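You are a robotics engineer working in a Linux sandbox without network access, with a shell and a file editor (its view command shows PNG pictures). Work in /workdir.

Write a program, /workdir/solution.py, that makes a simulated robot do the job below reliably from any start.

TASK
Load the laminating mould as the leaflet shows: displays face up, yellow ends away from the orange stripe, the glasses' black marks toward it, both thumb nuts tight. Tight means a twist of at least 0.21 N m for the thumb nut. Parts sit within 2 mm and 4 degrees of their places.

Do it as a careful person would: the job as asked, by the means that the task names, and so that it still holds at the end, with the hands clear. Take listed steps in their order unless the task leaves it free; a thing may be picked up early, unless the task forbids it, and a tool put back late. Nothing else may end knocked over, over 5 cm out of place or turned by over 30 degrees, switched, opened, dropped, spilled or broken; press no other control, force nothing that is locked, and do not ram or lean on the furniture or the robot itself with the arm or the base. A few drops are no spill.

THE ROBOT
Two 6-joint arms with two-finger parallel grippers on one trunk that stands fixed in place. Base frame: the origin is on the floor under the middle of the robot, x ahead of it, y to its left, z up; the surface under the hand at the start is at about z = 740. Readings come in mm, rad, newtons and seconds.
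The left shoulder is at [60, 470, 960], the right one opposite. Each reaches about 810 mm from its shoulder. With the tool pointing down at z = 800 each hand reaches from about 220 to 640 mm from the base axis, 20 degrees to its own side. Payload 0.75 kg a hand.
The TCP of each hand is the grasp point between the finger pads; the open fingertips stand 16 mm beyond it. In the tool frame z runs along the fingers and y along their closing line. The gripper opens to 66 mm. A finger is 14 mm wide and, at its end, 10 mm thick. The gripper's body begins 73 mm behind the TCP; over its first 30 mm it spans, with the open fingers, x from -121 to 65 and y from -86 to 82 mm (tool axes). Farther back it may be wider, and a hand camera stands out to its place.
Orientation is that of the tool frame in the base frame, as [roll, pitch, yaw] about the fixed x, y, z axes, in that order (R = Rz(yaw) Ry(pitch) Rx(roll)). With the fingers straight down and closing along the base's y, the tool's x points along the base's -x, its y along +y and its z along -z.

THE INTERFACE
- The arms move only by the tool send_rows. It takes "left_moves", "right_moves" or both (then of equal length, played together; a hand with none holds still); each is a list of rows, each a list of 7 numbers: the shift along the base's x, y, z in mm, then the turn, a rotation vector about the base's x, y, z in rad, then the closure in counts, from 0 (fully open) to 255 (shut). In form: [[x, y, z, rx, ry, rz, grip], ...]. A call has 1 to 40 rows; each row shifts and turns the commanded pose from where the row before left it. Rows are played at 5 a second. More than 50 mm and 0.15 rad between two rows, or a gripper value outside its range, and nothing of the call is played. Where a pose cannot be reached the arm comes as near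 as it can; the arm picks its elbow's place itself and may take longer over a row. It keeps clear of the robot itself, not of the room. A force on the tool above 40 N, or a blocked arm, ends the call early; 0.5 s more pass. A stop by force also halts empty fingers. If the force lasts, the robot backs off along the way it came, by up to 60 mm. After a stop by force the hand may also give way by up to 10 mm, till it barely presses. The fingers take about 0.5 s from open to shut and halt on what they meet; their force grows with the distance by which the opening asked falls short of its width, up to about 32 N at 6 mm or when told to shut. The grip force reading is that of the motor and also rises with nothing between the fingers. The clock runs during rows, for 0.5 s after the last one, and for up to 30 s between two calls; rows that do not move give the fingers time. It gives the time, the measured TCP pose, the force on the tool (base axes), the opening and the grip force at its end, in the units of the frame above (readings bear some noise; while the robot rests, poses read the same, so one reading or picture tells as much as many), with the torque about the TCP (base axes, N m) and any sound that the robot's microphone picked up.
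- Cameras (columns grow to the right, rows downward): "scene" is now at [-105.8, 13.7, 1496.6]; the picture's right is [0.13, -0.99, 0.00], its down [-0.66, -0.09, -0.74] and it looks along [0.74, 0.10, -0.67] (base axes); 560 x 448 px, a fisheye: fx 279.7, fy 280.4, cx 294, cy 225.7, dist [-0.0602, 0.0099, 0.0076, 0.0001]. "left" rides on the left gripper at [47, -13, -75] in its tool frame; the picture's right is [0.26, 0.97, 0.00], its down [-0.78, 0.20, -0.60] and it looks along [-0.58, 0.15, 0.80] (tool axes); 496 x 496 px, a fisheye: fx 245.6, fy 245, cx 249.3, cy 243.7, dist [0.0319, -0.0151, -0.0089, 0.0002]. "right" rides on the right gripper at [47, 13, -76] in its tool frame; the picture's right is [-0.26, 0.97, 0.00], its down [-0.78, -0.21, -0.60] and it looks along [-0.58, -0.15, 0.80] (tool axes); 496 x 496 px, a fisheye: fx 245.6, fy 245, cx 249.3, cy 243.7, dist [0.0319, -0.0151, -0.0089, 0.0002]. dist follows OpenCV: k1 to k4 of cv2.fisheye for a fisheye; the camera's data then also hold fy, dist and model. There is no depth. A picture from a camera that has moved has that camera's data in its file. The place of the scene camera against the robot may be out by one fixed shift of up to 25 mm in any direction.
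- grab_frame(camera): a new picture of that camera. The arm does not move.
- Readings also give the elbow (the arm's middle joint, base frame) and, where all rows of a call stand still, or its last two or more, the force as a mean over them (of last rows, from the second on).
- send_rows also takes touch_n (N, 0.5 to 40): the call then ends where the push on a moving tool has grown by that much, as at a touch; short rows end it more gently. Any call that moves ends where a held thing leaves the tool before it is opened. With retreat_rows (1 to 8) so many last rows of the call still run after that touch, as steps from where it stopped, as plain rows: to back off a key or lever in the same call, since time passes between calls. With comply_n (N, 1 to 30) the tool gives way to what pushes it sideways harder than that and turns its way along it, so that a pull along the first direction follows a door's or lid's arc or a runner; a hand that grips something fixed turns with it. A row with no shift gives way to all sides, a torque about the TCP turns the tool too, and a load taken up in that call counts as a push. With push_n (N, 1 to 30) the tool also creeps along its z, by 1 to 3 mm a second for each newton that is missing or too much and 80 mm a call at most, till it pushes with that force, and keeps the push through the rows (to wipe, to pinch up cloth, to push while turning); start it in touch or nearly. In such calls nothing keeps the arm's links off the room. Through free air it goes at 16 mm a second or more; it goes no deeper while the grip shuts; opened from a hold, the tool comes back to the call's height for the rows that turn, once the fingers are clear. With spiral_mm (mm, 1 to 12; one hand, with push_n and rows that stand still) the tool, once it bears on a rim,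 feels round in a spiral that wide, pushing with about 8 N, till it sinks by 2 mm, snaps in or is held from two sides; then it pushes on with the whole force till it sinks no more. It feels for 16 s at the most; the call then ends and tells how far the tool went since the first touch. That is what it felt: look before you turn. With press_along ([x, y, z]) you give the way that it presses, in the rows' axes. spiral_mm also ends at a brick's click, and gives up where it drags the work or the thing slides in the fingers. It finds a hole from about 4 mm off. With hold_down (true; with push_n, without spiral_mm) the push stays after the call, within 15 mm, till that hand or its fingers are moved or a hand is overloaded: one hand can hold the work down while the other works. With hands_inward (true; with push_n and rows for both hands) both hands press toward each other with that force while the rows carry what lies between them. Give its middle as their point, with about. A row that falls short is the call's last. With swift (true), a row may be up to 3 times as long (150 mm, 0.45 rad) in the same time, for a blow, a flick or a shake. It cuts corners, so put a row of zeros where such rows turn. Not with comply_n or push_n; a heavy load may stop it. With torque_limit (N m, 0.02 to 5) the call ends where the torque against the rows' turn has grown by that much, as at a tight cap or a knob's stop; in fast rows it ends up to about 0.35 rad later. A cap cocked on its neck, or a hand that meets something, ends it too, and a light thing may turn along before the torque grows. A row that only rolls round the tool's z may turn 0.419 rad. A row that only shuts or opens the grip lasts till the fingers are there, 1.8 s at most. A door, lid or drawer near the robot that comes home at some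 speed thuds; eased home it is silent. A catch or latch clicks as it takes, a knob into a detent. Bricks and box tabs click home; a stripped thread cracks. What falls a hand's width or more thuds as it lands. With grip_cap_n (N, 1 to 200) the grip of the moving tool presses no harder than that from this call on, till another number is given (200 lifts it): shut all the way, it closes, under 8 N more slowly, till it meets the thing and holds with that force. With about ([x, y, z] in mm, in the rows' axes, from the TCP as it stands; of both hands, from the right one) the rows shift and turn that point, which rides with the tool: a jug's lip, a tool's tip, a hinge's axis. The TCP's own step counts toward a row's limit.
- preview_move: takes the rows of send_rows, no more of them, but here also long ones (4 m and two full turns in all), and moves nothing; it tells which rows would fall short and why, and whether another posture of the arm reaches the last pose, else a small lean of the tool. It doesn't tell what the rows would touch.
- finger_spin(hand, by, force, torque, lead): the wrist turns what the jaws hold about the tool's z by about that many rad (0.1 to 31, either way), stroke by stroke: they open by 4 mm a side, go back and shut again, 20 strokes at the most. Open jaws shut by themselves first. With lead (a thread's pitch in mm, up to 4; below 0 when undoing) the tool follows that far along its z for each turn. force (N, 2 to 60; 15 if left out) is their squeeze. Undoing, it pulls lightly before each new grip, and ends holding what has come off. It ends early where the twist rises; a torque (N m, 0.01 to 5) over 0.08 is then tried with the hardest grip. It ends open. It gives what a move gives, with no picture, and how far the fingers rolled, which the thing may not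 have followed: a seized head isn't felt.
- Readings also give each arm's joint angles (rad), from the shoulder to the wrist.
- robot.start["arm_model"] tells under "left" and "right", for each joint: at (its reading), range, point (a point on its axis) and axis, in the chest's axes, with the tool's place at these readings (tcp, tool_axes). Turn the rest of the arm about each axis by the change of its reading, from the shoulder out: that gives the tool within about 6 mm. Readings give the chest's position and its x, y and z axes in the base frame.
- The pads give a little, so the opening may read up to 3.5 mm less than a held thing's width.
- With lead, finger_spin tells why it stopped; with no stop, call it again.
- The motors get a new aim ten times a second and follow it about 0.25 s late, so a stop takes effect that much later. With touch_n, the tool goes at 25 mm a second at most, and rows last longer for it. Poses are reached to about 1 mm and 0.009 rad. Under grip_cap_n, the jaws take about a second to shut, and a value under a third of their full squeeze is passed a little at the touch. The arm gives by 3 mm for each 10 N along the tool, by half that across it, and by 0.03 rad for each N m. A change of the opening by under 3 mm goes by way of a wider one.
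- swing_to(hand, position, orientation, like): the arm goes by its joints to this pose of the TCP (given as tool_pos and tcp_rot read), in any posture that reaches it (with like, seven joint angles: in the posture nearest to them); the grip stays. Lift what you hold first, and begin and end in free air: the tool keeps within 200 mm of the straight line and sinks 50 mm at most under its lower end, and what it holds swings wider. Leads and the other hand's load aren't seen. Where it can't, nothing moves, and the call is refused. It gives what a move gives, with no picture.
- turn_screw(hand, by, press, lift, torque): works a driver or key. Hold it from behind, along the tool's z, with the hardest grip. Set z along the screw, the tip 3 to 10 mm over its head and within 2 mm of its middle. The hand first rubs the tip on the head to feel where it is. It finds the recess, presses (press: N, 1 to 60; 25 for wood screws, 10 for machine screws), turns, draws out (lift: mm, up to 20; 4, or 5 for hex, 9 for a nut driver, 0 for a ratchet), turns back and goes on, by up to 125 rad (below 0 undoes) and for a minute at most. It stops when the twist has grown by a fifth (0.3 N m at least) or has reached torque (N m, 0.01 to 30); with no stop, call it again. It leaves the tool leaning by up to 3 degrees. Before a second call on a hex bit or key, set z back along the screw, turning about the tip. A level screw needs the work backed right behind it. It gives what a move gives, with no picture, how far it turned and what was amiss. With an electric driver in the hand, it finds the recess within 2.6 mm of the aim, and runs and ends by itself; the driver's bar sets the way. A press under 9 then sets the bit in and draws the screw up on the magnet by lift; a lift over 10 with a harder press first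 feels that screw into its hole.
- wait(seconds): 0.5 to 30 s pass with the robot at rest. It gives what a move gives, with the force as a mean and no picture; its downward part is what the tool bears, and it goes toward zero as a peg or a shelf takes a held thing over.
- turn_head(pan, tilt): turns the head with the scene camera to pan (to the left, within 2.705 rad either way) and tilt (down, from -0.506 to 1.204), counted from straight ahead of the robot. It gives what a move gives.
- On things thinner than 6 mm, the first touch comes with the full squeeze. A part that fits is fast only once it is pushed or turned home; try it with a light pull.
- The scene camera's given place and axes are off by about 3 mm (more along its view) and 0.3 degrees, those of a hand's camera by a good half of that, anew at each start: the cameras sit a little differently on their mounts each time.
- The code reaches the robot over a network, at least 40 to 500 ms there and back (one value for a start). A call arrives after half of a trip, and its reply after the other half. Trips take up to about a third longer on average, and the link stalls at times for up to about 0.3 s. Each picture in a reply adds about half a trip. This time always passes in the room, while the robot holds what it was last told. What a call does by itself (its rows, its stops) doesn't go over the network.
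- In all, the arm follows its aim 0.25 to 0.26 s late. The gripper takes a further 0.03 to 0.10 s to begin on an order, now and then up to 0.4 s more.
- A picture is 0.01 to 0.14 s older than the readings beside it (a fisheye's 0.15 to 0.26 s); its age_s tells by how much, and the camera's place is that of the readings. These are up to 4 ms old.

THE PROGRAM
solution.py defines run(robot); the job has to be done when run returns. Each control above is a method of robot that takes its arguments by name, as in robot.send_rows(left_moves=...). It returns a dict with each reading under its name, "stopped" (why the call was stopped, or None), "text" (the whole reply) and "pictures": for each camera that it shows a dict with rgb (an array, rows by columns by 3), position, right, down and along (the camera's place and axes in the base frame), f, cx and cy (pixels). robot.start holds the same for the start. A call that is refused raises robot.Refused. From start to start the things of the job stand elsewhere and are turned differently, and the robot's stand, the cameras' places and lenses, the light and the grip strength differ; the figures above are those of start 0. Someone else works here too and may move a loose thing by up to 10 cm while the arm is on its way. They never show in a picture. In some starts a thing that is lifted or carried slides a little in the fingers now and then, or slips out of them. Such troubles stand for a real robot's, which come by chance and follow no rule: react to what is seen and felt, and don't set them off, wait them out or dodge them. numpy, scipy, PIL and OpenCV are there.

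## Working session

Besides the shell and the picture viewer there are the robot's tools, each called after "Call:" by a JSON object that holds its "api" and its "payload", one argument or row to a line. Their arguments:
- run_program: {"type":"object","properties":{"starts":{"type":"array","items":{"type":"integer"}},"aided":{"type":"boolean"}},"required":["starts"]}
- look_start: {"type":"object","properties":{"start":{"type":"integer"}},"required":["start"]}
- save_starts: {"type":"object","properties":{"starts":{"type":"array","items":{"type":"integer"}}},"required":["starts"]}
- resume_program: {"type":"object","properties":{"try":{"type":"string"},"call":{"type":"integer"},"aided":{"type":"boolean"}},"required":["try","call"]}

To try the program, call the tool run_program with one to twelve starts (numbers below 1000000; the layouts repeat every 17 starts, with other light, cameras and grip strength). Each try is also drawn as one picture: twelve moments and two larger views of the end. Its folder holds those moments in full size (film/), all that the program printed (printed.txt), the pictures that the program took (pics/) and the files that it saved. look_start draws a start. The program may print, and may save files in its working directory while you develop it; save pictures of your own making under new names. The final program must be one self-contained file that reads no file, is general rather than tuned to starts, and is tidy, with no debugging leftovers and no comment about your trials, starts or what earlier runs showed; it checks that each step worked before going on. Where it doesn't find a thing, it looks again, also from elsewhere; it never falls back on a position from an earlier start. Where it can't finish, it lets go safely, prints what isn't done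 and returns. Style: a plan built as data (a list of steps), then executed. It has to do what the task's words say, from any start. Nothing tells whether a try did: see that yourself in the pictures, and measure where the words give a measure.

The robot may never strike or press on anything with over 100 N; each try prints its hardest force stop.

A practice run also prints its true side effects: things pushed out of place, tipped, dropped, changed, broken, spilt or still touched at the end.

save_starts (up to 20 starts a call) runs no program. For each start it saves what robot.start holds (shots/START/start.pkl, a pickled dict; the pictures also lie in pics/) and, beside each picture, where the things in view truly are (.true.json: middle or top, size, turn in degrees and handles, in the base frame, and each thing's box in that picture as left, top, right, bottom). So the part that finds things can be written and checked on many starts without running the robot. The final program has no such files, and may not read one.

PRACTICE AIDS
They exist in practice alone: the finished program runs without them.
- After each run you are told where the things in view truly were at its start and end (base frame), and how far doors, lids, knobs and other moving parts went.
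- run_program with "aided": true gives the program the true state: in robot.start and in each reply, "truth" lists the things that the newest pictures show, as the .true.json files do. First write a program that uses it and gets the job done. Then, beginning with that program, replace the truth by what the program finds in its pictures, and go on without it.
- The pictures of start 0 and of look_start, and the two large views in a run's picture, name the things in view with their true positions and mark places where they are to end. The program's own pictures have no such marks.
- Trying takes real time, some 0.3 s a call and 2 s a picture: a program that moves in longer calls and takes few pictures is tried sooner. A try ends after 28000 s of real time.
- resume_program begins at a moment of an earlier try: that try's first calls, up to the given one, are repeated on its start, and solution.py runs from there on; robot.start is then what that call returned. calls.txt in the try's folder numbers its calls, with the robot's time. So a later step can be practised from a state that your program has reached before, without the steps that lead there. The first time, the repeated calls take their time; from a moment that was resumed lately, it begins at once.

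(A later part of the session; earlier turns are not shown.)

```bash
cd /workdir/dev; export OMP_NUM_THREADS=1 OPENBLAS_NUM_THREADS=1; grep -E "best|on top|TROUBLE" ../runs/023_start50/notes.txt | cut -c1-170 | head -40; python v2.py 023_50:46-69 | tail -3; cat ../src/35_fit.py
```

```text
[32] best leaflet 0.63 [ 739.11 -597.16  739.99] [0.62 0.63 0.4  0.17 0.13]
[32] best leaflet 0.62 [737.96  62.84 739.99] [0.62 0.4  0.17 0.13]
[69] best leaflet 0.77 [736.09  61.43 740.07] [0.52 0.77 0.55 0.32 0.09]
[69] best leaflet 0.55 [ 733.46 -697.74  739.99] [0.52 0.55 0.32 0.17]
[69] best press plate 0.84 [384.38 328.04 739.94] [0.84 0.3  0.35 0.31]
[69] best pad 0.87 [607.41 437.8  742.28] [0.85 0.87 0.84 0.85 0.13 0.18 0.33 0.17]
[69] best pad 0.85 [548.29  77.93 751.22] [0.85 0.84 0.85 0.13 0.18 0.1  0.17]
[69] best display 0.76 [636.49 190.88 748.48] [0.75 0.   0.   0.76 0.75 0.42 0.39 0.  ]
[69] best display 0.75 [629.88 -27.76 747.95] [0.75 0.   0.   0.75 0.43 0.39 0.  ]
[69] best glass 0.73 [563.3  152.07 752.9 ] [0.66 0.66 0.24 0.73 0.22 0.13 0.13 0.73]
[69] best glass 0.68 [633.64 117.33 752.34] [0.68 0.68 0.24 0.22 0.18 0.16 0.  ]
[69] best sheet rest 0.57 [577.56 162.41 740.06] [0.57 0.49 0.43]
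[69] best thumb nut 0.57 [ 445.   -203.49  739.98] [0.57 0.51 0.26 0.14 0.11 0.2  0.14 0.09]
[69] best thumb nut 0.51 [ 656.05 -216.92  740.02] [0.51 0.26 0.14 0.11 0.2  0.14 0.09]
[69] best thumb nut 0.52 [ 656.   -216.92  740.03] [0.52 0.27 0.27 0.17 0.17 0.1  0.11 0.14 0.17 0.2  0.09 0.22 0.21 0.11 0.09 0.1  0.16 0.09]
[69] best end guide 0.42 [ 444.41 -135.75  740.06] [0.4  0.41 0.42 0.36 0.35 0.33 0.33 0.32 0.31 0.24 0.39 0.21]
[69] best end guide 0.42 [ 444.63 -136.36  740.06] [0.4  0.41 0.42 0.36 0.33 0.34 0.42 0.32 0.32 0.39 0.29 0.21]
[73] on top [0.31 0.25 0.17 0.31 0.29 0.23 0.21 0.26 0.24 0.17 0.28 0.22 0.27] [441.25   8.36 763.97]
[84] on top [0.43 0.42 0.33 0.27 0.29 0.43 0.3  0.4  0.29 0.42 0.39 0.42 0.25 0.32 0.22 0.21 0.17 0.22 0.35 0.32] [521.   137.62 766.31]
[84] best end guide 0.42 [ 444.37 -135.38  740.  ] [0.42 0.42 0.21 0.2  0.22 0.23 0.42 0.39 0.22 0.23 0.23 0.22]
[121] on top [0.45 0.38 0.45 0.27 0.36 0.38 0.37 0.27 0.38 0.34 0.31 0.34 0.37 0.27 0.31 0.39 0.19 0.37 0.37 0.21] [ 444.65 -136.14  740.09]
[121] best end guide 0.45 [ 444.85 -136.06  740.09] [0.45 0.38 0.45 0.38 0.34 0.21 0.36 0.26 0.45 0.32 0.34 0.45]
[121] TROUBLE a end guide is not to be found
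[125] on top [0.3  0.26 0.27 0.27 0.22 0.25 0.19 0.27 0.27 0.3  0.24 0.22 0.2 ] [421.79  24.91 754.  ]
[134] on top [0.47 0.5  0.34 0.33 0.35 0.42 0.34 0.51 0.25 0.42 0.3  0.2  0.34 0.22 0.36 0.19 0.34 0.32 0.18 0.14] [515.42 153.21 773.85]
[134] best end guide 0.38 [558.57 -86.82 740.02] [0.34 0.26 0.26 0.38 0.19 0.26 0.17 0.2  0.18 0.33 0.25 0.16]
[171] on top [0.44 0.46 0.44 0.27 0.36 0.36 0.27 0.29 0.28 0.39 0.29 0.3  0.3  0.3  0.29 0.35 0.3  0.38 0.44 0.26] [ 304.88 -180.47  740.08]
[171] best end guide 0.46 [ 304.88 -180.47  740.08] [0.44 0.44 0.46 0.36 0.39 0.38 0.32 0.33 0.44 0.26 0.34 0.44]
[171] TROUBLE a end guide is not to be found
[175] on top [0.17 0.29 0.17 0.26 0.26 0.14 0.26 0.25 0.32 0.16 0.26 0.26 0.22 0.24] [384.52  25.11 754.01]
[184] on top [0.29 0.32 0.37 0.31 0.25 0.33 0.28 0.33 0.31 0.32 0.37 0.47 0.33 0.32 0.3  0.26 0.25 0.31 0.32 0.48] [515.38 141.14 770.63]
[184] best end guide 0.37 [ 444.3  -134.97  740.03] [0.37 0.25 0.21 0.37 0.24 0.24 0.22 0.18 0.31 0.19 0.15 0.16]
[221] on top [0.45 0.38 0.41 0.35 0.35 0.2  0.21 0.2  0.4  0.4  0.4  0.28 0.37 0.3  0.29 0.2  0.4  0.3  0.33 0.36] [ 444.78 -135.35  740.12]
[221] best end guide 0.45 [ 444.75 -135.58  740.08] [0.45 0.38 0.41 0.35 0.35 0.32 0.35 0.45 0.31 0.19 0.38 0.25]
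[221] TROUBLE a end guide is not to be found
[225] on top [0.24 0.27 0.23 0.29 0.2  0.24 0.18 0.26 0.17 0.24 0.15 0.26 0.25 0.16] [438.49  61.09 764.05]
[234] on top [0.47 0.5  0.26 0.33 0.33 0.28 0.31 0.5  0.47 0.3  0.29 0.34 0.33 0.32 0.27 0.32 0.32 0.31] [517.92 166.16 766.25]
[234] best end guide 0.47 [ 444.56 -135.24  740.04] [0.47 0.23 0.22 0.22 0.47 0.14 0.18 0.2  0.23 0.26 0.15 0.31]
[271] on top [0.44 0.45 0.41 0.26 0.36 0.26 0.36 0.24 0.28 0.24 0.35 0.25 0.18 0.36 0.17 0.33 0.35 0.34 0.15 0.24] [ 444.59 -135.73  740.11]
[271] best end guide 0.46 [ 506.45 -268.52  740.07] [0.44 0.45 0.26 0.41 0.33 0.35 0.23 0.3  0.03 0.37 0.46 0.01]

# ---------------------------------------------------------------- fitting a shape to a picture

def unhidden(view, points, blockers):
    """Which of the points, given in the camera's frame, the picture shows."""
    keep = view.shows(view.project(points))
    for body, place, margin, beyond in blockers:
        back = inv(place)
        keep[keep] = ~body.hides(back[:3, 3], apply(back, points[keep] * (1 + beyond)), margin)
    return keep


class Edges:
    """The edge samples of a shape as they should appear, for its pose T in the camera's frame."""

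    def __init__(self, view, shape, T, blockers=(), most=700):
        eye = inv(T)[:3, 3]
        i = shape.visible(eye)
        points = apply(T, shape.points[i])
        pixels = view.project(points)
        pick = np.flatnonzero(unhidden(view, points, blockers))
        stride = max(1.0, len(pick) / most)
        pick = pick[(np.arange(int(len(pick) / stride)) * stride).astype(int)]
        self.index = i = i[pick]
        self.pixels, points = pixels[pick], points[pick]
        moved = np.stack([view.project(points + 0.01 * axis) - self.pixels for axis in T[:3, :3].T], 2) / 0.01
        self.flow = np.concatenate([moved, np.cross(shape.points[i][:, None], moved)], 2)
        along = np.einsum("nij,nj->ni", moved, shape.along[i])
        self.weight = np.minimum(norm(along) * shape.length[i] * stride, 8.0)
        self.along = unit(along)
        self.inward = self.along[:, ::-1] * [1, -1]
        outward = np.einsum("nij,nj->ni", moved, shape.outward[i])
        self.inward *= np.where((outward * self.inward).sum(1) > 0, -1, 1)[:, None]
        self.J = np.einsum("ni,nij->nj", self.inward, self.flow)
        sight = eye - shape.points[i]
        outline = (sight * shape.n1[i]).sum(1) * (sight * shape.n2[i]).sum(1) < 0
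        self.cue = np.where(outline | shape.marked[i], shape.cue[i], ANY)

    def find(self, view, reach):
        """Offset and contrast of the likeliest edge of the picture across each sample."""
        s = np.arange(-reach - 0.75, reach + 0.76, 0.25)
        line = self.pixels[:, None] + s[:, None] * self.inward[:, None]
        profile = sum(view.sample(line + k * self.along[:, None]) for k in (-1, 0, 1)) / 3
        step, s = profile[:, 4:] - profile[:, :-4], s[3:-3]
        size = np.where(self.cue[:, None] == ANY, norm(step) / 1.73, np.einsum("nkc,nc->nk", step, MIXES[self.cue]))
        a, b, c = size[:, :-2], size[:, 1:-1], size[:, 2:]
        rank = np.where((b >= a) & (b > c) & (b > 1.5), np.sqrt(np.abs(b)) * np.exp(-(s / reach) ** 2), 0)
        best = np.arange(len(rank)), rank.argmax(1)
        a, b, c = a[best], b[best], c[best]
        offset = s[best[1]] + 0.25 * np.clip(0.5 * (a - c) / np.minimum(a - 2 * b + c, -1e-6), -1, 1)
        return offset, np.where(rank[best] > 0, b, 0)


@dataclass
class Fit:
    T: np.ndarray           # pose in the camera's frame
    info: np.ndarray        # inverse covariance that the picture alone gives
    length: float           # of the edges that should be seen, in pixels
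    support: float          # of those that were found
    cost: float             # squared distance from the prior, in standard deviations

    @property
    def share(self):
        return self.support / self.length


def search(view, shape, T, cov, blockers, keep=3):
    """The few poses near T at which the shape's edges lie best on those of the picture."""
    e = Edges(view, shape, T, blockers, most=220)
    if len(e.index) < 8:
        return []
    random = np.random.default_rng(0)
    stiffness = e.J.T @ e.J / len(e.J)
    wander = np.sqrt(np.trace(stiffness @ cov))
    if wander < 1.0:
        return [T]
    prior = np.linalg.inv(cov)
    facing = np.rint(np.arctan2(e.inward[:, 1], e.inward[:, 0]) * 8 / np.pi).astype(int) % 16
    weight = e.weight / e.weight.sum() / 255
    flow = e.flow.astype(np.float32)
    corner = np.maximum(e.pixels.min(0) - 3 * wander - 6, -1).round()
    span = np.minimum(e.pixels.max(0) + 3 * wander + 6, view.clear.shape[::-1]) - corner

    @functools.cache
    def maps(cue, cell):
        return view.edge_maps(cue, corner, (span / cell).astype(int) + 2, cell)

    def score(d, blur):
        d, cell = d.astype(np.float32), round(blur / 1.3)
        x, y = (np.clip((e.pixels[:, k] - corner[k] + d @ flow[:, k].T) / cell + 0.5, 0, span[k] / cell + 1).astype(int) for k in (0, 1))
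        total = -0.004 * ((d @ prior) * d).sum(1)
        for cue in np.unique(e.cue):
            k = e.cue == cue
            total += maps(cue, cell)[facing[k], y[:, k], x[:, k]] @ weight[k]
        return total

    def distinct(d, blur, count):
        d = d[np.argsort(-score(d, blur))[:400]]
        chosen = []
        while len(d) and len(chosen) < count:
            chosen.append(d[0])
            d = d[(((d - d[0]) @ stiffness) * (d - d[0])).sum(1) > (0.6 * blur) ** 2]
        return np.array(chosen)

    blurs = [b for b in (5.0, 2.5, 1.3) if b < max(wander, 1.4)]
    d = random.standard_normal((int(np.clip(300 * wander, 600, 4000)), 6)) @ np.linalg.cholesky(cov).T * 1.2
    d[0] = 0
    for blur, count in zip(blurs, (24, 12, 8)[-len(blurs):]):
        d = distinct(d, blur, count)
        for size in (1.0, 0.7, 0.5, 0.35):
            steps = np.linalg.cholesky(np.linalg.inv(prior + 6 * stiffness / (size * 1.5 * blur) ** 2))
            tries = d[:, None] + random.standard_normal((len(d), 40, 6)) @ steps.T
            tries[:, 0] = d
            d = tries[np.arange(len(d)), score(tries.reshape(-1, 6), blur).reshape(len(d), -1).argmax(1)]
    return [T @ nudge(x) for x in distinct(d, 1.3, keep)]


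def refine(view, shape, T, start, cov, blockers):
    """Draws the pose from start onto the nearest edges; T and cov are the prior."""
    prior, now = np.linalg.inv(cov), start
    for reach in (4.0, 3.0, 2.0, 1.5):
        e = Edges(view, shape, now, blockers)
        if len(e.index) < 8:
            return None
        offset, contrast = e.find(view, reach)
        strength = contrast ** 2 / (contrast ** 2 + 5.0 ** 2)
        trust = e.weight / (3.0 + e.weight.sum() / 150) / 0.3 ** 2
        d, back = np.zeros(6), between(now, T)
        for _ in range(4):
            close = 1 / (1 + ((offset - e.J @ d) / (0.3 * reach)) ** 2)
            w = strength * close * trust
            info = e.J.T @ (e.J * w[:, None])
            d = np.linalg.solve(info + prior, e.J.T @ (w * offset) + prior @ back)
        now = now @ nudge(d)
    found = (strength * np.exp(-((offset - e.J @ d) / 1.0) ** 2) * e.weight).sum()
    back = between(T, now)
    return Fit(now, info, e.weight.sum(), found, back @ prior @ back)


def fit(view, shape, T, cov, blockers=()):
    """The best pose of the shape near T, or None where too little of it is in the picture."""
    fits = [refine(view, shape, T, start, cov, blockers) for start in search(view, shape, T, cov, blockers)]
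    return max((f for f in fits if f), key=lambda f: f.share - 0.003 * f.cost, default=None)
```

```bash
cd /workdir; cat src/30_view.py src/25_parts.py src/37_find.py
```

```text
# ---------------------------------------------------------------- pictures

class Image:
    """Colours, and where they show the table and not the robot."""

    def __init__(self, rgb, clear):
        self.rgb, self.clear, self.known_ridges = rgb, clear, {}

    @property
    @functools.lru_cache(24)
    def smooth(self):
        return cv2.GaussianBlur(self.rgb.astype(np.float32), (0, 0), 0.6)

    def sample(self, pixels):
        grid = pixels.reshape(len(pixels), -1, 2).astype(np.float32)
        return cv2.remap(self.smooth, grid, None, cv2.INTER_LINEAR).reshape(pixels.shape[:-1] + (3,))

    def shows(self, pixels):
        h, w = self.clear.shape
        ij = np.rint(pixels).astype(int)
        return self.clear[np.clip(ij[..., 1], 0, h - 1), np.clip(ij[..., 0], 0, w - 1)] > 0

    def ridges(self, cue):
        """The pixels that lie on edges, with their strength and their inward direction."""
        if cue not in self.known_ridges:
            gx, gy = (cv2.Sobel(self.smooth, cv2.CV_32F, a, b) / 8 for a, b in ((1, 0), (0, 1)))
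            if cue == ANY:
                xx, yy, xy = ((a * b) @ np.full(3, 1 / 3, np.float32) for a, b in ((gx, gx), (gy, gy), (gx, gy)))
                size, angle = np.sqrt(xx + yy), 0.5 * np.arctan2(2 * xy, xx - yy)
            else:
                gx, gy = gx @ MIXES[cue], gy @ MIXES[cue]
                size, angle = np.hypot(gx, gy), np.arctan2(gy, gx)
            x, y = np.meshgrid(*(np.arange(n, dtype=np.float32) for n in size.shape[::-1]))
            ridge = (self.clear > 0) & (size > 1.2)
            for s in (1, -1):
                ridge &= size >= cv2.remap(size, x + s * np.cos(angle), y + s * np.sin(angle), cv2.INTER_LINEAR)
            self.known_ridges[cue] = np.c_[x[ridge], y[ridge]], size[ridge] ** 2 / (size[ridge] ** 2 + 4.0 ** 2), angle[ridge]
        return self.known_ridges[cue]

    def edge_maps(self, cue, corner, size, cell=1):
        """For each of 16 inward directions, how near each cell of a window lies to an edge of that direction (0 to 255)."""
        pixels, strength, angle = self.ridges(cue)
        cells = np.rint((pixels - corner) / cell).astype(int)
        inside = ((cells >= 0) & (cells < size)).all(1)
        (x, y), strength, angle = cells[inside].T, strength[inside], angle[inside] * 8 / np.pi
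        count = 8 if cue == ANY else 16
        layers = np.zeros((count, size[1], size[0]), np.float32)
        for k in np.rint(angle) + np.array([[-1], [0], [1]]):
            np.add.at(layers, (k.astype(int) % count, y, x), np.float32(strength * np.clip(2.2 - 1.57 * np.abs(angle - k), 0, 1)))
        maps = [cv2.convertScaleAbs(cv2.GaussianBlur(layer, (7, 7), 1.3), alpha=830 / cell) for layer in layers]
        return np.array(maps * (16 // count))


class View(Image):
    """One picture, with its lens. T is the camera's pose as read; camera() gives it as believed."""

    def __init__(self, picture, camera=None):
        rgb = np.asarray(picture["rgb"])
        super().__init__(rgb, np.zeros(rgb.shape[:2], np.uint8))
        self.camera = camera
        self.f = np.array([picture["f"], picture["fy"]], float)
        self.c = np.array([picture["cx"], picture["cy"]], float)
        self.k = np.array(picture["dist"], float)
        axes = np.array([picture["right"], picture["down"], picture["along"]]).T
        self.T = pose(Rotation.from_matrix(axes).as_matrix(), picture["position"])
        lit = cv2.convexHull(cv2.findNonZero(cv2.medianBlur((rgb.max(2) > 40).astype(np.uint8), 5)))
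        cv2.circle(self.clear, tuple(int(v) for v in self.c), int(norm(lit[:, 0] - self.c).max()) - 4, 1, -1)
        self.clear[:3] = self.clear[-3:] = self.clear[:, :3] = self.clear[:, -3:] = 0

    def bend(self, angle):
        a = angle * angle
        return angle * (1 + a * (self.k[0] + a * (self.k[1] + a * (self.k[2] + a * self.k[3]))))

    def project(self, points):
        """Pixels of points that are given in the camera's frame."""
        r = np.maximum(np.hypot(points[..., 0], points[..., 1]), 1e-9)
        scale = self.bend(np.minimum(np.arctan2(r, points[..., 2]), 1.45)) / r
        return points[..., :2] * scale[..., None] * self.f + self.c

    def locate(self, points):
        """Pixels of points that are given in the base frame."""
        return self.project(apply(inv(self.camera()[0]), points))

    def worth(self, points):
        """How well the picture shows each point: 0 if not at all or at a slant, more the nearer it is."""
        sights = points - self.camera()[0][:3, 3]
        return self.shows(self.locate(points)) * np.clip((-unit(sights)[:, 2] - 0.5) / 0.3, 0, 1) * 250 / norm(sights)

    def from_above(self, low, high, z, cell):
        """The level z between two corners as seen from above: columns run along x, rows along y."""
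        x, y = np.meshgrid(np.arange(low[0], high[0], cell), np.arange(low[1], high[1], cell))
        pixels = self.locate(np.dstack([x, y, np.full_like(x, z)]))
        clear = cv2.erode(self.shows(pixels).astype(np.uint8), np.ones((3, 3), np.uint8))
        return Image(cv2.remap(self.rgb, pixels.astype(np.float32), None, cv2.INTER_LINEAR), clear)

    def shadows(self, things, low, size, z, cell):
        """Where things appear in such a view from above."""
        mask, eye = np.zeros(size, np.uint8), self.camera()[0][:3, 3]
        for thing in things:
            sights = apply(thing.T, thing.shape.corners) - eye
            shadow = (eye + sights * (z - eye[2]) / np.minimum(sights[:, 2:], -20))[:, :2]
            cv2.fillConvexPoly(mask, cv2.convexHull(np.rint((shadow - low) / cell).astype(np.int32)), 1)
        return cv2.dilate(mask, np.ones((3, 3), np.uint8)) > 0

# ---------------------------------------------------------------- the parts (mm; z = 0 is the underside)

# The mould's x runs along its long side, its y toward the orange stripe.
DECK, BED, BAY, PIN_Y, STUD_X = 14.0, 24.0, 48.0, 70.35, 104.0
THREAD, HOME, PITCH = 49.0, 41.0, 1.25      # the heights at which a nut's thread takes and at which it is home


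def mould_shape():
    solids = [Solid(rect(-119, 119, -84.2, 84.2), 3.3, DECK, cue=BLUE)]
    for side in (-1, 1):
        x = side * BAY
        solids.append(Solid(rect(x - 24.9, x + 24.9, -55.9, 55.9), DECK, BED))
        solids.append(Solid(disc(side * STUD_X, 0, 3.95), DECK, 52.5, edges="rim side foot"))
        for pin in itertools.product((x - 22, x + 22), (-PIN_Y, PIN_Y)):
            solids.append(Solid(disc(*pin, 2.95, 12), DECK, 22.5, edges="side foot"))
            solids.append(Solid(disc(*pin, 2.95, 12), 22.5, 26.5, disc(*pin, 1.2, 12), edges="side rim"))
    return Shape(solids, drawn(rect(-119, 119, 79, 84.2), DECK, YELLOW, [0]))


def guide_shape():
    """The origin lies between the two holes; the arms point along y."""
    solids = [Solid(rect(-37, 37, -7, 7.2), 0, 18.6, cue=LIGHT),
              Solid(rect(-29.4, 29.4, 2.8, 7.2), 18.6, 21.6, rect(-29.4, 29.4, 2.8, 3.55))]
    for side in (-1, 1):
        arm, ridge = (rect(*sorted((side * inner, side * 37)), 7.2, 21.1) for inner in (29.4, 31.8))
        solids += [Solid(arm, 0, 18.6, cue=LIGHT), Solid(arm, 18.6, 21.7, ridge, cue=LIGHT)]
    return Shape(solids, drawn(disc(-22, 0, 3.43), 18.6, DARK) + drawn(disc(22, 0, 3.43), 18.6, DARK), step=1.5)


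def plate_shape():
    solids = [Solid(rect(-118, 118, -62, 62), 5, 10, cue=BLUE, edges="top side"),
              Solid(rounded(9.6, 31.4, 2, 2), 10, 37.3, edges="rim foot", cue=DARK)]
    solids += [Solid(rect(x - 27, x + 27, -54, 54), 0, 5, edges="") for x in (-BAY, BAY)]
    return Shape(solids, drawn(disc(-STUD_X, 0, 4.84), 10) + drawn(disc(STUD_X, 0, 4.84), 10))


def nut_shape():
    solids = [Solid(disc(0, 0, 14.88, 12), 4.7, 16, cue=YELLOW), Solid(disc(0, 0, 6.5, 12), 0, 4.7, edges="")]
    return Shape(solids, drawn(disc(0, 0, 4.5, 12), 16, DARK), step=1.5)


def rest_shape():
    ribs = [Solid(rect(x - 16.5, x + 16.5, -45, 45), 3.5, 11) for x in 88.5 * (np.arange(6) - 2.5)]
    return Shape([Solid(rect(-258, 258, -55, 55), 0, 3.5, cue=BLUE, edges="top")] + ribs, step=3.0)


def pad_shape():
    return Shape([Solid(SHEET, 0, 4, edges="rim foot", cue=RED)], step=1.5)


def display_shape():
    """The yellow end lies toward -y."""
    marks = drawn(rounded(28, 62.3, 5.3), 2, DARK) + drawn(rect(-15.3, 15.3, -62.4, -54.8), 2, YELLOW)
    return Shape([Solid(SHEET, 0, 2, edges="")], marks + drawn(disc(0, 55.5, 2.1, 8), 2, LIGHT), step=1.5)


def glass_shape():
    """The black mark lies toward +y."""
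    marks = drawn(rect(-25.6, 25.6, -50.3, 50.5), 1, DARK) + drawn(rect(-6.7, 6.7, 55.6, 58), 1, DARK)
    return Shape([Solid(SHEET, 0, 1, edges="rim", cue=LIGHT)], marks, step=1.5)


def board_shape():
    """A leaflet board. Its foot runs along x and it leans back toward y."""
    foot = rect(-211, 211, 0, 2)
    return Shape([Solid(foot, 2, 265, foot + [0, 147], edges="top side")], drawn(foot, 2, LIGHT, [0]), step=5.0)


def swatch(x, y, z, cue, contrast, beside):
    """A mark that tells one end from the other: points on it, points beside it, and how they differ."""
    on = np.array([[u, y, z] for u in x])
    return on, on + beside, MIXES[cue] / contrast


@dataclass(eq=False)
class Kind:
    name: str
    shape: Shape
    count: int
    level: float            # the height of the edges by which it is found
    turned: tuple           # the range of turns in which it has to be sought
    mark: tuple = None      # what tells one end from the other

    @property
    def height(self):
        return self.shape.corners[:, 2].max()

    @property
    def big(self):
        return self.shape.radius > 100

    def tracked(self):
        """The shape by which a thing is followed once it is found. A white one may be darker than what is behind it."""
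        shape = copy.copy(self.shape)
        shape.cue = np.where((shape.cue == LIGHT) & (self is GUIDE), ANY, shape.cue)
        return shape


SHEET, ANY_WAY, EITHER_WAY = rounded(29, 63, 6.4), (0, 2 * np.pi), (0, np.pi)
BOARD = Kind("leaflet", board_shape(), 2, 2.0, (-1.9, -1.25))
REST = Kind("sheet rest", rest_shape(), 1, 7.0, EITHER_WAY)
MOULD = Kind("mould", mould_shape(), 1, DECK, ANY_WAY, swatch(range(-110, 111, 20), 81.6, DECK, RED, 20, (0, -12, 0)))
GUIDE = Kind("end guide", guide_shape(), 4, 18.6, ANY_WAY)
PAD = Kind("pad", pad_shape(), 2, 4.0, EITHER_WAY)
DISPLAY = Kind("display", display_shape(), 2, 2.0, ANY_WAY, swatch(range(-12, 13, 4), -58.6, 2, YELLOW, 60, (0, 9, 0)))
GLASS = Kind("glass", glass_shape(), 2, 1.0, EITHER_WAY, swatch(range(-4, 5, 2), 56.8, 1, DARK, 50, (14, 0, 0)))
PLATE = Kind("press plate", plate_shape(), 1, 10.0, EITHER_WAY)
NUT = Kind("thumb nut", nut_shape(), 2, 16.0, (0, np.pi / 6))
SHEETS = (PAD, DISPLAY, GLASS)
HALF_TURN = flat(0, 0, 0, np.pi)

# ---------------------------------------------------------------- finding shapes anywhere on the table

@functools.cache
def stencil(kind):
    """Samples of the edges that a thing shows from above: places, inward directions and cues."""
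    shape = kind.shape
    i = shape.visible(np.array([0, 0, 1e4]))
    i = i[(np.abs(shape.points[i, 2] - kind.level) < 4.5) & (np.abs(shape.along[i, 2]) < 0.1)]
    i = i if kind.big else i[shape.cue[i] != ANY]
    run = np.cumsum(shape.length[i])
    i = i[np.searchsorted(run, (np.arange(90) + 0.5) * run[-1] / 90)]
    return shape.points[i, :2], np.arctan2(-shape.outward[i, 1], -shape.outward[i, 0]), shape.cue[i]


def candidates(view, kind, low, high, known=(), floor=TABLE):
    """The poses between two corners at which a thing may lie in the picture, each with a score.
    Big things are sought in the head's pictures, small ones in those of the hands."""
    points, inward, cues = stencil(kind)
    floor, cell = floor + 8 * (kind in SHEETS), 3.5 if kind.big else 1.5 if kind.shape.radius < 50 else 2.0
    cells = lattice(np.arange(low[0], high[0] + 19, 20), np.arange(low[1], high[1] + 19, 20), (floor,))
    cells = cells[view.worth(cells) > (0 if kind.big else 0.35)]
    if len(cells) < 2 or kind.big != (view.T[2, 3] > TABLE + 550):
        return []
    low, high = cells.min(0)[:2] - 10, cells.max(0)[:2] + 10
    rim = int(norm(points).max() / cell) + 2
    plan = view.from_above(low - rim * cell, high + rim * cell, floor + kind.level, cell)
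    window = low - rim * cell, plan.clear.shape, floor + kind.level, cell
    plan.clear[view.shadows(known, *window)] = 0
    under = view.shadows([thing for thing in known if thing.kind in SHEETS and kind in SHEETS], *window) * np.uint8(70)
    maps = {cue: np.maximum(plan.edge_maps(cue, 0, under.shape[::-1]), under) for cue in set(cues)}
    height, width = np.array(plan.clear.shape) - 2 * rim
    best, yaws = np.zeros((height, width), np.uint16), np.zeros((height, width))
    for yaw in np.arange(*kind.turned, min(2.4 / rim, 0.17)):
        total = np.zeros_like(best)
        cells = np.rint(points @ turns(2, yaw)[:2, :2].T / cell).astype(int) + rim
        for (x, y), k, cue in zip(cells, np.rint((inward + yaw) * 8 / np.pi).astype(int) % 16, cues):
            total += maps[cue][k, y:y + height, x:x + width]
        yaws[total > best] = yaw
        np.maximum(best, total, out=best)
    rows, columns = np.nonzero((best == cv2.dilate(best, np.ones((7, 7), np.uint8))) & (best > 0.15 * 255 * len(points)))
    found = [(best[r, c] / 255 / len(points), flat(*(low + cell * np.array([c, r])), floor, yaws[r, c])) for r, c in zip(rows, columns)]
    return sorted(found, key=lambda f: -f[0])[:kind.count + 3 + 10 * under.any()]


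def marks(view, kind, T, blockers=()):
    """For the end where the pose T has the thing's mark and for the other: from 1 if the mark shows there to -1 if not; 0 if hidden."""
    on, beside, mix = kind.mark
    verdicts = np.zeros(2)
    for i, end in enumerate((T, T @ HALF_TURN)):
        a, b = apply(end, on), apply(end, beside)
        keep = unhidden(view, a, blockers) & unhidden(view, b, blockers)
        if keep.sum() >= 3:
            near = np.array([view.project(apply(end, on[keep] + [0, y, 0])) for y in (-1.2, 0, 1.2)])
            contrast = np.median((view.sample(near) @ mix).max(0) - view.sample(view.project(b[keep])) @ mix)
            verdicts[i] = np.clip(2 * contrast - 1, -1, 1)
    return verdicts
```

View /workdir/pics/a.png

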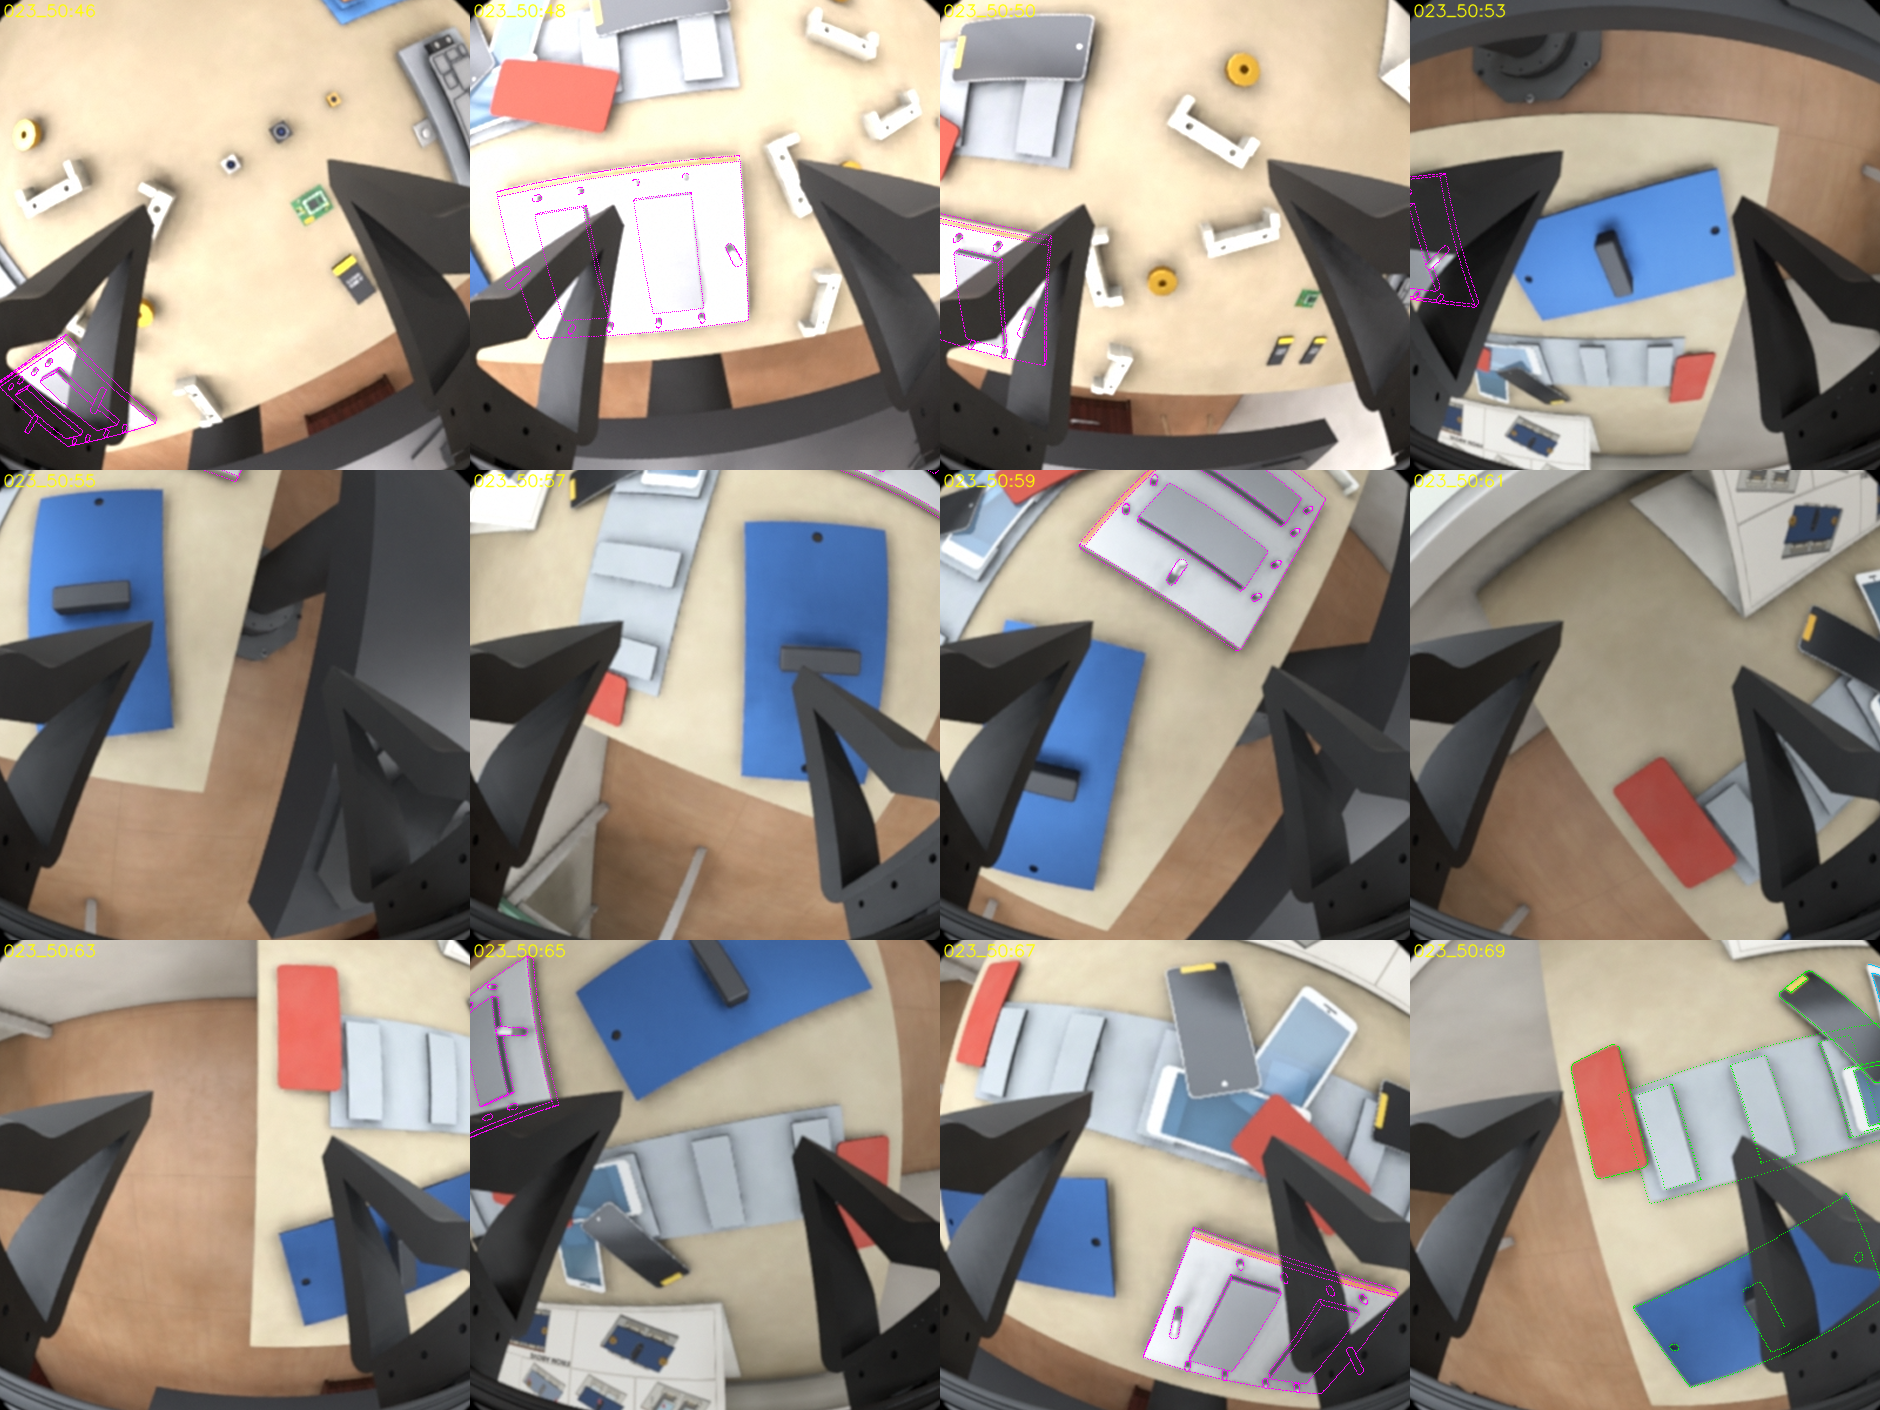

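```bash
cd /workdir/dev; cat snap.py; cat v2.py; ls ../runs/023_start50 | head; du -sh ../runs; df -h /workdir | tail -1
```

```text
"""snap.py RUN call[,call]: replays and stores the Bench as it is when that call is about to be made; load(run,call) gives it under lib."""
import pickle,sys,numpy as np,functools
from replay import *
NAMES='BOARD REST MOULD GUIDE PAD DISPLAY GLASS PLATE NUT'.split()
def full(run): return run if 'start' in run else run.replace('_','_start')
def snapshot(run,call):
    import lib
    class U(pickle.Unpickler):
        def find_class(s,m,n): return super().find_class('lib' if m=='sol' else m,n)
        def persistent_load(s,p):
            if p[0]=='robot': return None
            k=getattr(lib,p[1]); return k if p[0]=='kind' else k.shape if p[0]=='shape' else k.tracked
    if not hasattr(lib,'note'): lib.note=lambda *a:None
    lib.D6=np.array([1,1,1,57.3,57.3,57.3])
    exec(open('rec.py').read().split('class _Rec')[0],lib.__dict__)
    return U(open(f'/workdir/cache/s_{full(run)}_{call}.pkl','rb')).load()
if __name__=='__main__':
    run=full(sys.argv[1]); calls=sorted(map(int,sys.argv[2].split(',')))
    G,R=program(run,stop=calls[-1]+1); box=[]
    init=G['Bench'].__init__
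    def i2(s,r): box.append(s); init(s,r)
    G['Bench'].__init__=i2
    class P(pickle.Pickler):
        def persistent_id(s,o):
            if isinstance(o,(Replay,Tap)): return ('robot',)
            for n in NAMES:
                k=G[n]
                if o is k: return ('kind',n)
                if o is k.shape: return ('shape',n)
                if o is k.tracked: return ('tracked',n)
    if len(sys.argv)>3:
        def d2(bench,views,kinds,low=None,high=None,_d=G['discover']):
            if len(R.log)>=calls[0]:
                bench.views=views,low,high; P(open(f'/workdir/cache/s_{run}_{calls[0]}.pkl','wb')).dump(bench); print('saved views',len(R.log)); raise End()
            return _d(bench,views,kinds,*([low,high] if low is not None else []))
        G['discover']=d2; R.stop=len(R.full)
    class Tap:
        start=R.start; Refused=R.Refused
        def __getattr__(s,name):
            def call(**kw):
                if len(R.log) in calls and len(sys.argv)<4:
                    P(open(f'/workdir/cache/s_{run}_{len(R.log)}.pkl','wb')).dump(box[0]); print('saved',len(R.log))
                return getattr(R,name)(**kw)
            return call
    try: G['run'](Tap())
    except End: pass
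"""v2.py run:call[,call..] ... [raw] [big] [z=x0,y0,size]: pictures with believed things"""
from ba import *
import sys
KN={k.name:k for k in (MOULD,REST,GUIDE,PLATE,NUT,PAD,DISPLAY,GLASS)}
a=sys.argv[1:]; ims=[]; lab=[]; z=[tuple(map(int,x[2:].split(','))) for x in a if x.startswith('z=')]
x0,y0,size=z[0] if z else (48,40,400); s=470/size*(2 if 'big' in a else 1)
for spec in [x for x in a if ':' in x]:
    run,calls=spec.split(':'); L=pickle.load(open(f'../runs/{run.replace("_","_start")}/log.pkl','rb')); cs=[]
    for x in calls.split(','):
        lo,hi=map(int,x.split('-')) if '-' in x else (int(x),int(x))
        cs+=[i for i in range(lo,min(hi+1,len(L))) if L[i][0]=='grab_frame']
    for i in cs:
        n,kw,r=L[i]; v=View(r['pictures'][kw['camera']])
        im=cv2.resize(v.rgb,None,fx=s,fy=s,interpolation=cv2.INTER_CUBIC)
        for j,(k,T) in enumerate(r.get('things',[]) if 'raw' not in a else []):
            T=inv(r['cam'])@T; S=KN[k].shape; P=apply(T,S.points[S.visible(inv(T)[:3,3])])
            for u in (v.project(P[P[:,2]>5])+0.5)*s-0.5: cv2.circle(im,(int(round(u[0])),int(round(u[1]))),0,((255,0,255),(0,255,0),(0,200,255))[min(j,1+j%2)],-1)
        ims.append(im[int(y0*s):int((y0+size)*s),int(x0*s):int((x0+size)*s)]); lab.append(f'{run}:{i}')
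sheet(ims,min(len(ims),2 if 'big' in a else 4),'a',labels=lab)
calls.txt
film
film.png
log.pkl
notes.txt
pics
printed.txt
solution.py
8.3G	../runs
/dev/vda        252G   11G   71G  13% /
```

```bash
cd /workdir/dev; export OMP_NUM_THREADS=1 OPENBLAS_NUM_THREADS=1; grep -n -B2 -A3 "MIXES =" ../src/*.py; cat ../src/60_bench.py; ls ../cache | tr '\n' ' '
```

```text
../src/20_solids.py-4-# What rises from outside to inside at an edge: any colour, or one mix of red, green and blue.
../src/20_solids.py-5-ANY, RED, BLUE, YELLOW, LIGHT, DARK = range(6)
../src/20_solids.py:6:MIXES = np.array([[0, 0, 0], [1, -1, 0], [-1.5, 0, 1.5], [0.75, 0.75, -1.5], [0.2, 0.3, 0.5], [-0.33, -0.33, -0.33]], np.float32)
../src/20_solids.py-7-
../src/20_solids.py-8-
../src/20_solids.py-9-def rect(x0, x1, y0, y1):

# ---------------------------------------------------------------- the bench: arms, things, looking and travelling

def sight_noise(T, shape):
    """What a picture cannot be trusted with, for a shape at T in the camera's frame."""
    way, far = unit(inv(T)[:3, 3]), norm(T[:3, 3])
    noise = spread(0.05 + 0.0012 * far, 0.15)
    noise[:3, :3] += np.outer(way, way) * far ** 2 * (0.004 ** 2 + (0.0012 * far / shape.radius) ** 2)
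    return noise


class Bench:
    """What the robot knows of its table, and its ways of looking and of getting about."""

    def __init__(self, robot):
        self.robot, self.belief = robot, Belief()
        self.arms = [Arm(robot, hand, self.belief) for hand in HANDS]
        self.head = Head(robot, self.belief)
        self.things, self.mould, self.top = [], None, None
        self.task = None        # the thing that is being loaded, and its place
        self.random = np.random.default_rng(0)

    def add(self, kind, T, cov):
        self.things.append(Thing(self.belief, kind, T, cov))
        return self.things[-1]

    def forget(self, thing):
        self.things.remove(thing)
        self.uncover(thing)

    def neighbours(self, thing, within=150):
        return [t for t in self.all(GUIDE, NUT, *SHEETS) if t is not thing and t.carrier is None and norm(t.T[:2, 3] - thing.T[:2, 3]) < within]

    def uncover(self, sheet):
        """Takes note that a sheet no longer lies on others."""
        for thing in self.things:
            thing.under = [other for other in thing.under if other is not sheet]

    def all(self, *kinds):
        return [thing for thing in self.things if thing.kind in kinds]

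    def arm_for(self, thing):
        """The arm that is at a thing, or else the one that is nearer to it."""
        return min(self.arms, key=lambda arm: (norm((arm.T - thing.T)[:3, 3]) > 150, norm(arm.linkage.shoulder - thing.T[:3, 3])))

    def ground(self, *without, floor=TABLE):
        return Ground([t for t in self.things if t not in without and t.carrier not in self.arms], floor)

    def covers(self, sheet):
        """The sheets that lie on one, and those on them."""
        found = list(sheet.under)
        for cover in found:
            found += [other for other in cover.under if other not in found and other is not sheet]
        return found

    def lay(self, sheet):
        """Takes in that a loose sheet rests on what is under it, if that agrees with what was seen."""
        above = [other for other in self.all(*SHEETS) if other.carrier is None and sheet not in other.under and other is not sheet]
        T = self.ground(sheet, *above).resting(sheet.T, 400)
        noise = spread([30, 30, 0.7], [1.0, 0.6, 30])
        d, cov = between(sheet.T, T), self.belief.relative(self.belief.base, sheet.frame)[2]
        note('  lay', sheet.kind.name, d[2:5] * [1, 57, 57], d @ np.linalg.solve(cov + noise, d))
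        if d @ np.linalg.solve(cov + noise, d) < 25:
            self.belief.measure(self.belief.base, sheet.frame, T, noise)

    def blockers(self, view, T, shape, but=None, through=()):
        """What may hide a shape at T in the camera's frame. Things in through do so even from just behind it."""
        camera, centre = inv(view.camera()[0]), apply(T, shape.centre)
        found = []
        for thing in self.things:
            place = camera @ thing.T
            other = apply(place, thing.shape.centre)
            apart = np.arccos(np.clip(unit(centre) @ unit(other), -1, 1))
            if thing is not but and apart < 1.2 * (shape.radius / norm(centre) + thing.shape.radius / norm(other)):
                found.append((thing.shape, place, *((2.0, 0.2) if thing in through else (-0.2, 0))))
        return found

    def sight(self, view, thing, least=0.5):
        """Fits a thing to a picture and, if the fit is good, learns from it. Gives the fit and whether it was good."""
        T, _, cov = self.belief.relative(view.camera, thing.frame)
        noise = sight_noise(T, thing.shape) + spread(3, 1) * (thing.kind is BOARD)
        blockers = self.blockers(view, T, thing.shape, thing, thing.under)
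        found = fit(view, thing.shape, T, cov + noise, blockers)
        good = bool(found) and found.share > least and found.support > 60 and found.cost < 45
        if found:
            note('  fit', thing.kind.name, 'share', found.share, 'sup', int(found.support), 'cost', found.cost, between(T, found.T) * [1, 1, 1, 57, 57, 57], '' if good else 'BAD')
        if good:
            self.belief.learn(view.camera, thing.frame, found.T, found.info, noise)
        if good and thing.kind.mark:
            thing.ends = 0.7 * thing.ends + marks(view, thing.kind, found.T, blockers) @ [1, -1]
            if thing.ends < -0.5 and thing.kind in SHEETS:
                thing.turn(HALF_TURN)
                thing.ends *= -1
        return found, good

    def way(self, arm, goal, margin):
        """Postures that lead to a goal, no higher than it takes to pass over everything by the margin."""
        path = arm.q + (goal - arm.q) * np.linspace(0, 1, 60)[:, None]
        tools = arm.pose_at(path)
        room = self.ground(floor=TABLE + 20 * (np.ptp(tools[:, :2, 3], axis=0).max() > 60)).over_all(tools, arm.gap, arm.load_points())
        run = np.r_[0, np.cumsum(norm(np.diff(tools[:, :3, 3], axis=0)) + 100 * norm(np.diff(tools[:, :3, :3], axis=0)).max(1))]
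        wanted = np.minimum(margin, np.maximum(np.minimum(room[0] + 0.7 * run, room[-1] + 0.7 * (run[-1] - run)), 8))
        lift = np.maximum(np.maximum(wanted - room, 0) - 0.5 * np.abs(run[:, None] - run), 0).max(1)
        tools = np.concatenate([shift(z=h) @ T[None] for T, h in [(tools[0], lift[0] / 2), *zip(tools, lift), (tools[-1], lift[-1] / 2)]])
        return np.vstack([arm.solve(tools), goal])

    def travel(self, arm, goal):
        """Moves to a posture, by a higher way if it is stopped. The other arm makes way first."""
        for other in self.arms:
            if other is not arm and goal is not arm.parked and np.abs(other.q - other.parked).max() > 0.1:
                self.travel(other, other.parked)
        for margin in (30, 90):
            if arm.follow(self.way(arm, goal, margin), 45 if not arm.load else 18 if arm.load.kind is PLATE else 30) or norm((arm.T - arm.pose_at(goal))[:3, 3]) < 15:
                return
        raise Trouble(f"the {arm.hand} arm does not get through")

    def overview(self, pan, tilt):
        """A picture of the head's camera, with the arms out of its way."""
        for arm in self.arms:
            if np.abs(arm.q - arm.parked).max() > 0.1:
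                self.travel(arm, arm.parked)
        return self.head.picture(pan, tilt)

    def outlooks(self, arm, centres, near, far, count=3000):
        """Random postures from which the hand's camera has one of the points in the free part of its picture."""
        draw, centres = self.random.uniform, self.random.choice(centres, count)
        heading = np.arctan2(*(centres - arm.linkage.shoulder).T[1::-1]) + draw(-1.2, 1.2, count)
        R = turns(2, heading) @ turns(1, draw(-0.9, 0.3, count)) @ DOWN @ turns(2, draw(-np.pi, np.pi, count))
        ways = unit(np.c_[draw(-0.5, 0.35, count), draw(-0.4, 0.4, count), np.ones(count)])
        offsets = arm.eye[:3, 3] + ways * draw(near, far, count)[:, None]
        q = arm.solve(poses(R, centres - np.einsum("nij,nj->ni", R, offsets)))
        q = q[(arm.linkage.room(q) > 0.02) & ~near_trunk(arm.linkage.tool(q))]
        return q[self.ground().over_all(arm.pose_at(q), arm.gap, arm.load_points()) > 25]

    def prospects(self, arm, q, points):
        """For each posture and point: whether the picture would show it, how steeply and from how far."""
        cameras = arm.pose_at(q) @ arm.eye
        sights = points - cameras[:, None, :3, 3]
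        return arm.lens.shows(arm.lens.project(sights @ cameras[:, :3, :3])), -unit(sights)[..., 2], norm(sights)

    def view_of(self, arm, points, near, far, earlier=()):
        """Takes a picture of the points from a posture that is not far away and differs from the earlier ones."""
        q = self.outlooks(arm, points.mean(0)[None], near, far)
        if not len(q):
            raise Trouble("no place to look from")
        shown, steep, distance = self.prospects(arm, q, points)
        score = (shown * steep * np.sqrt(near / distance)).mean(1) - 0.03 * norm((q - arm.q) * [2, 2, 2, 1, 1, 0.6])
        for other in earlier:
            score -= 0.4 * np.exp(-norm((q - other) * [2, 2, 2, 1.5, 1.5, 0.7]) ** 2)
        self.travel(arm, q[score.argmax()])
        return arm.picture()

    def survey(self, low, high):
        """Takes pictures with the hands' cameras, till they show each place between two corners twice."""
        cells = lattice(np.arange(low[0], high[0], 25), np.arange(low[1], high[1], 25), (TABLE + 10,))
        cells = cells[Ground(self.all(BOARD)).height(cells, 12) <= TABLE]
        wanting, views = np.full(len(cells), 2.0), []
        for arm in sorted(self.arms, key=lambda a: -norm(a.q - a.parked)):
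            side = cells[:, 1] * np.sign(arm.linkage.shoulder[1]) > -30
            if not side.any():
                continue
            q = self.outlooks(arm, cells[side], 220, 330)
            shown, steep, distance = self.prospects(arm, q, cells)
            worth = shown * np.clip((steep - 0.6) / 0.2, 0, 1) * np.clip((420 - distance) / 120, 0, 1)
            chosen = []
            while len(chosen) < 9:
                gain = np.minimum(worth, wanting)[:, side].sum(1)
                if gain.max() < 6:
                    break
                chosen.append(q[gain.argmax()])
                wanting = np.maximum(wanting - worth[gain.argmax()], 0)
                worth[norm(q - chosen[-1]) < 0.4] = 0
            while chosen:
                self.travel(arm, chosen.pop(np.argmin([norm(goal - arm.q) for goal in chosen])))
                views.append(arm.picture())
                self.sight(views[-1], self.mould)
        return views
0.pkl 1.pkl 10.pkl 11.pkl 12.pkl 13.pkl 15.pkl 16.pkl 2.pkl 3.pkl 4.pkl 5.pkl 6.pkl 7.pkl 8.pkl 9.pkl f0.pkl f1.pkl f10.pkl f11.pkl f12.pkl f13.pkl f15.pkl f16.pkl f2.pkl f3.pkl f4.pkl f5.pkl f6.pkl f7.pkl f8.pkl f9.pkl s_020_start17_644.pkl s_020_start20_165.pkl s_020_start21_110.pkl s_020_start22_184.pkl s_020_start22_196.pkl s_020_start23_345.pkl s_020_start23_389.pkl s_020_start23_425.pkl s_020_start24_343.pkl s_020_start25_335.pkl s_020_start25_352.pkl s_020_start25_425.pkl s_021_start26_200.pkl s_021_start29_204.pkl s_021_start29_206.pkl s_021_start32_228.pkl s_021_start33_203.pkl s_021_start33_340.pkl 
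```

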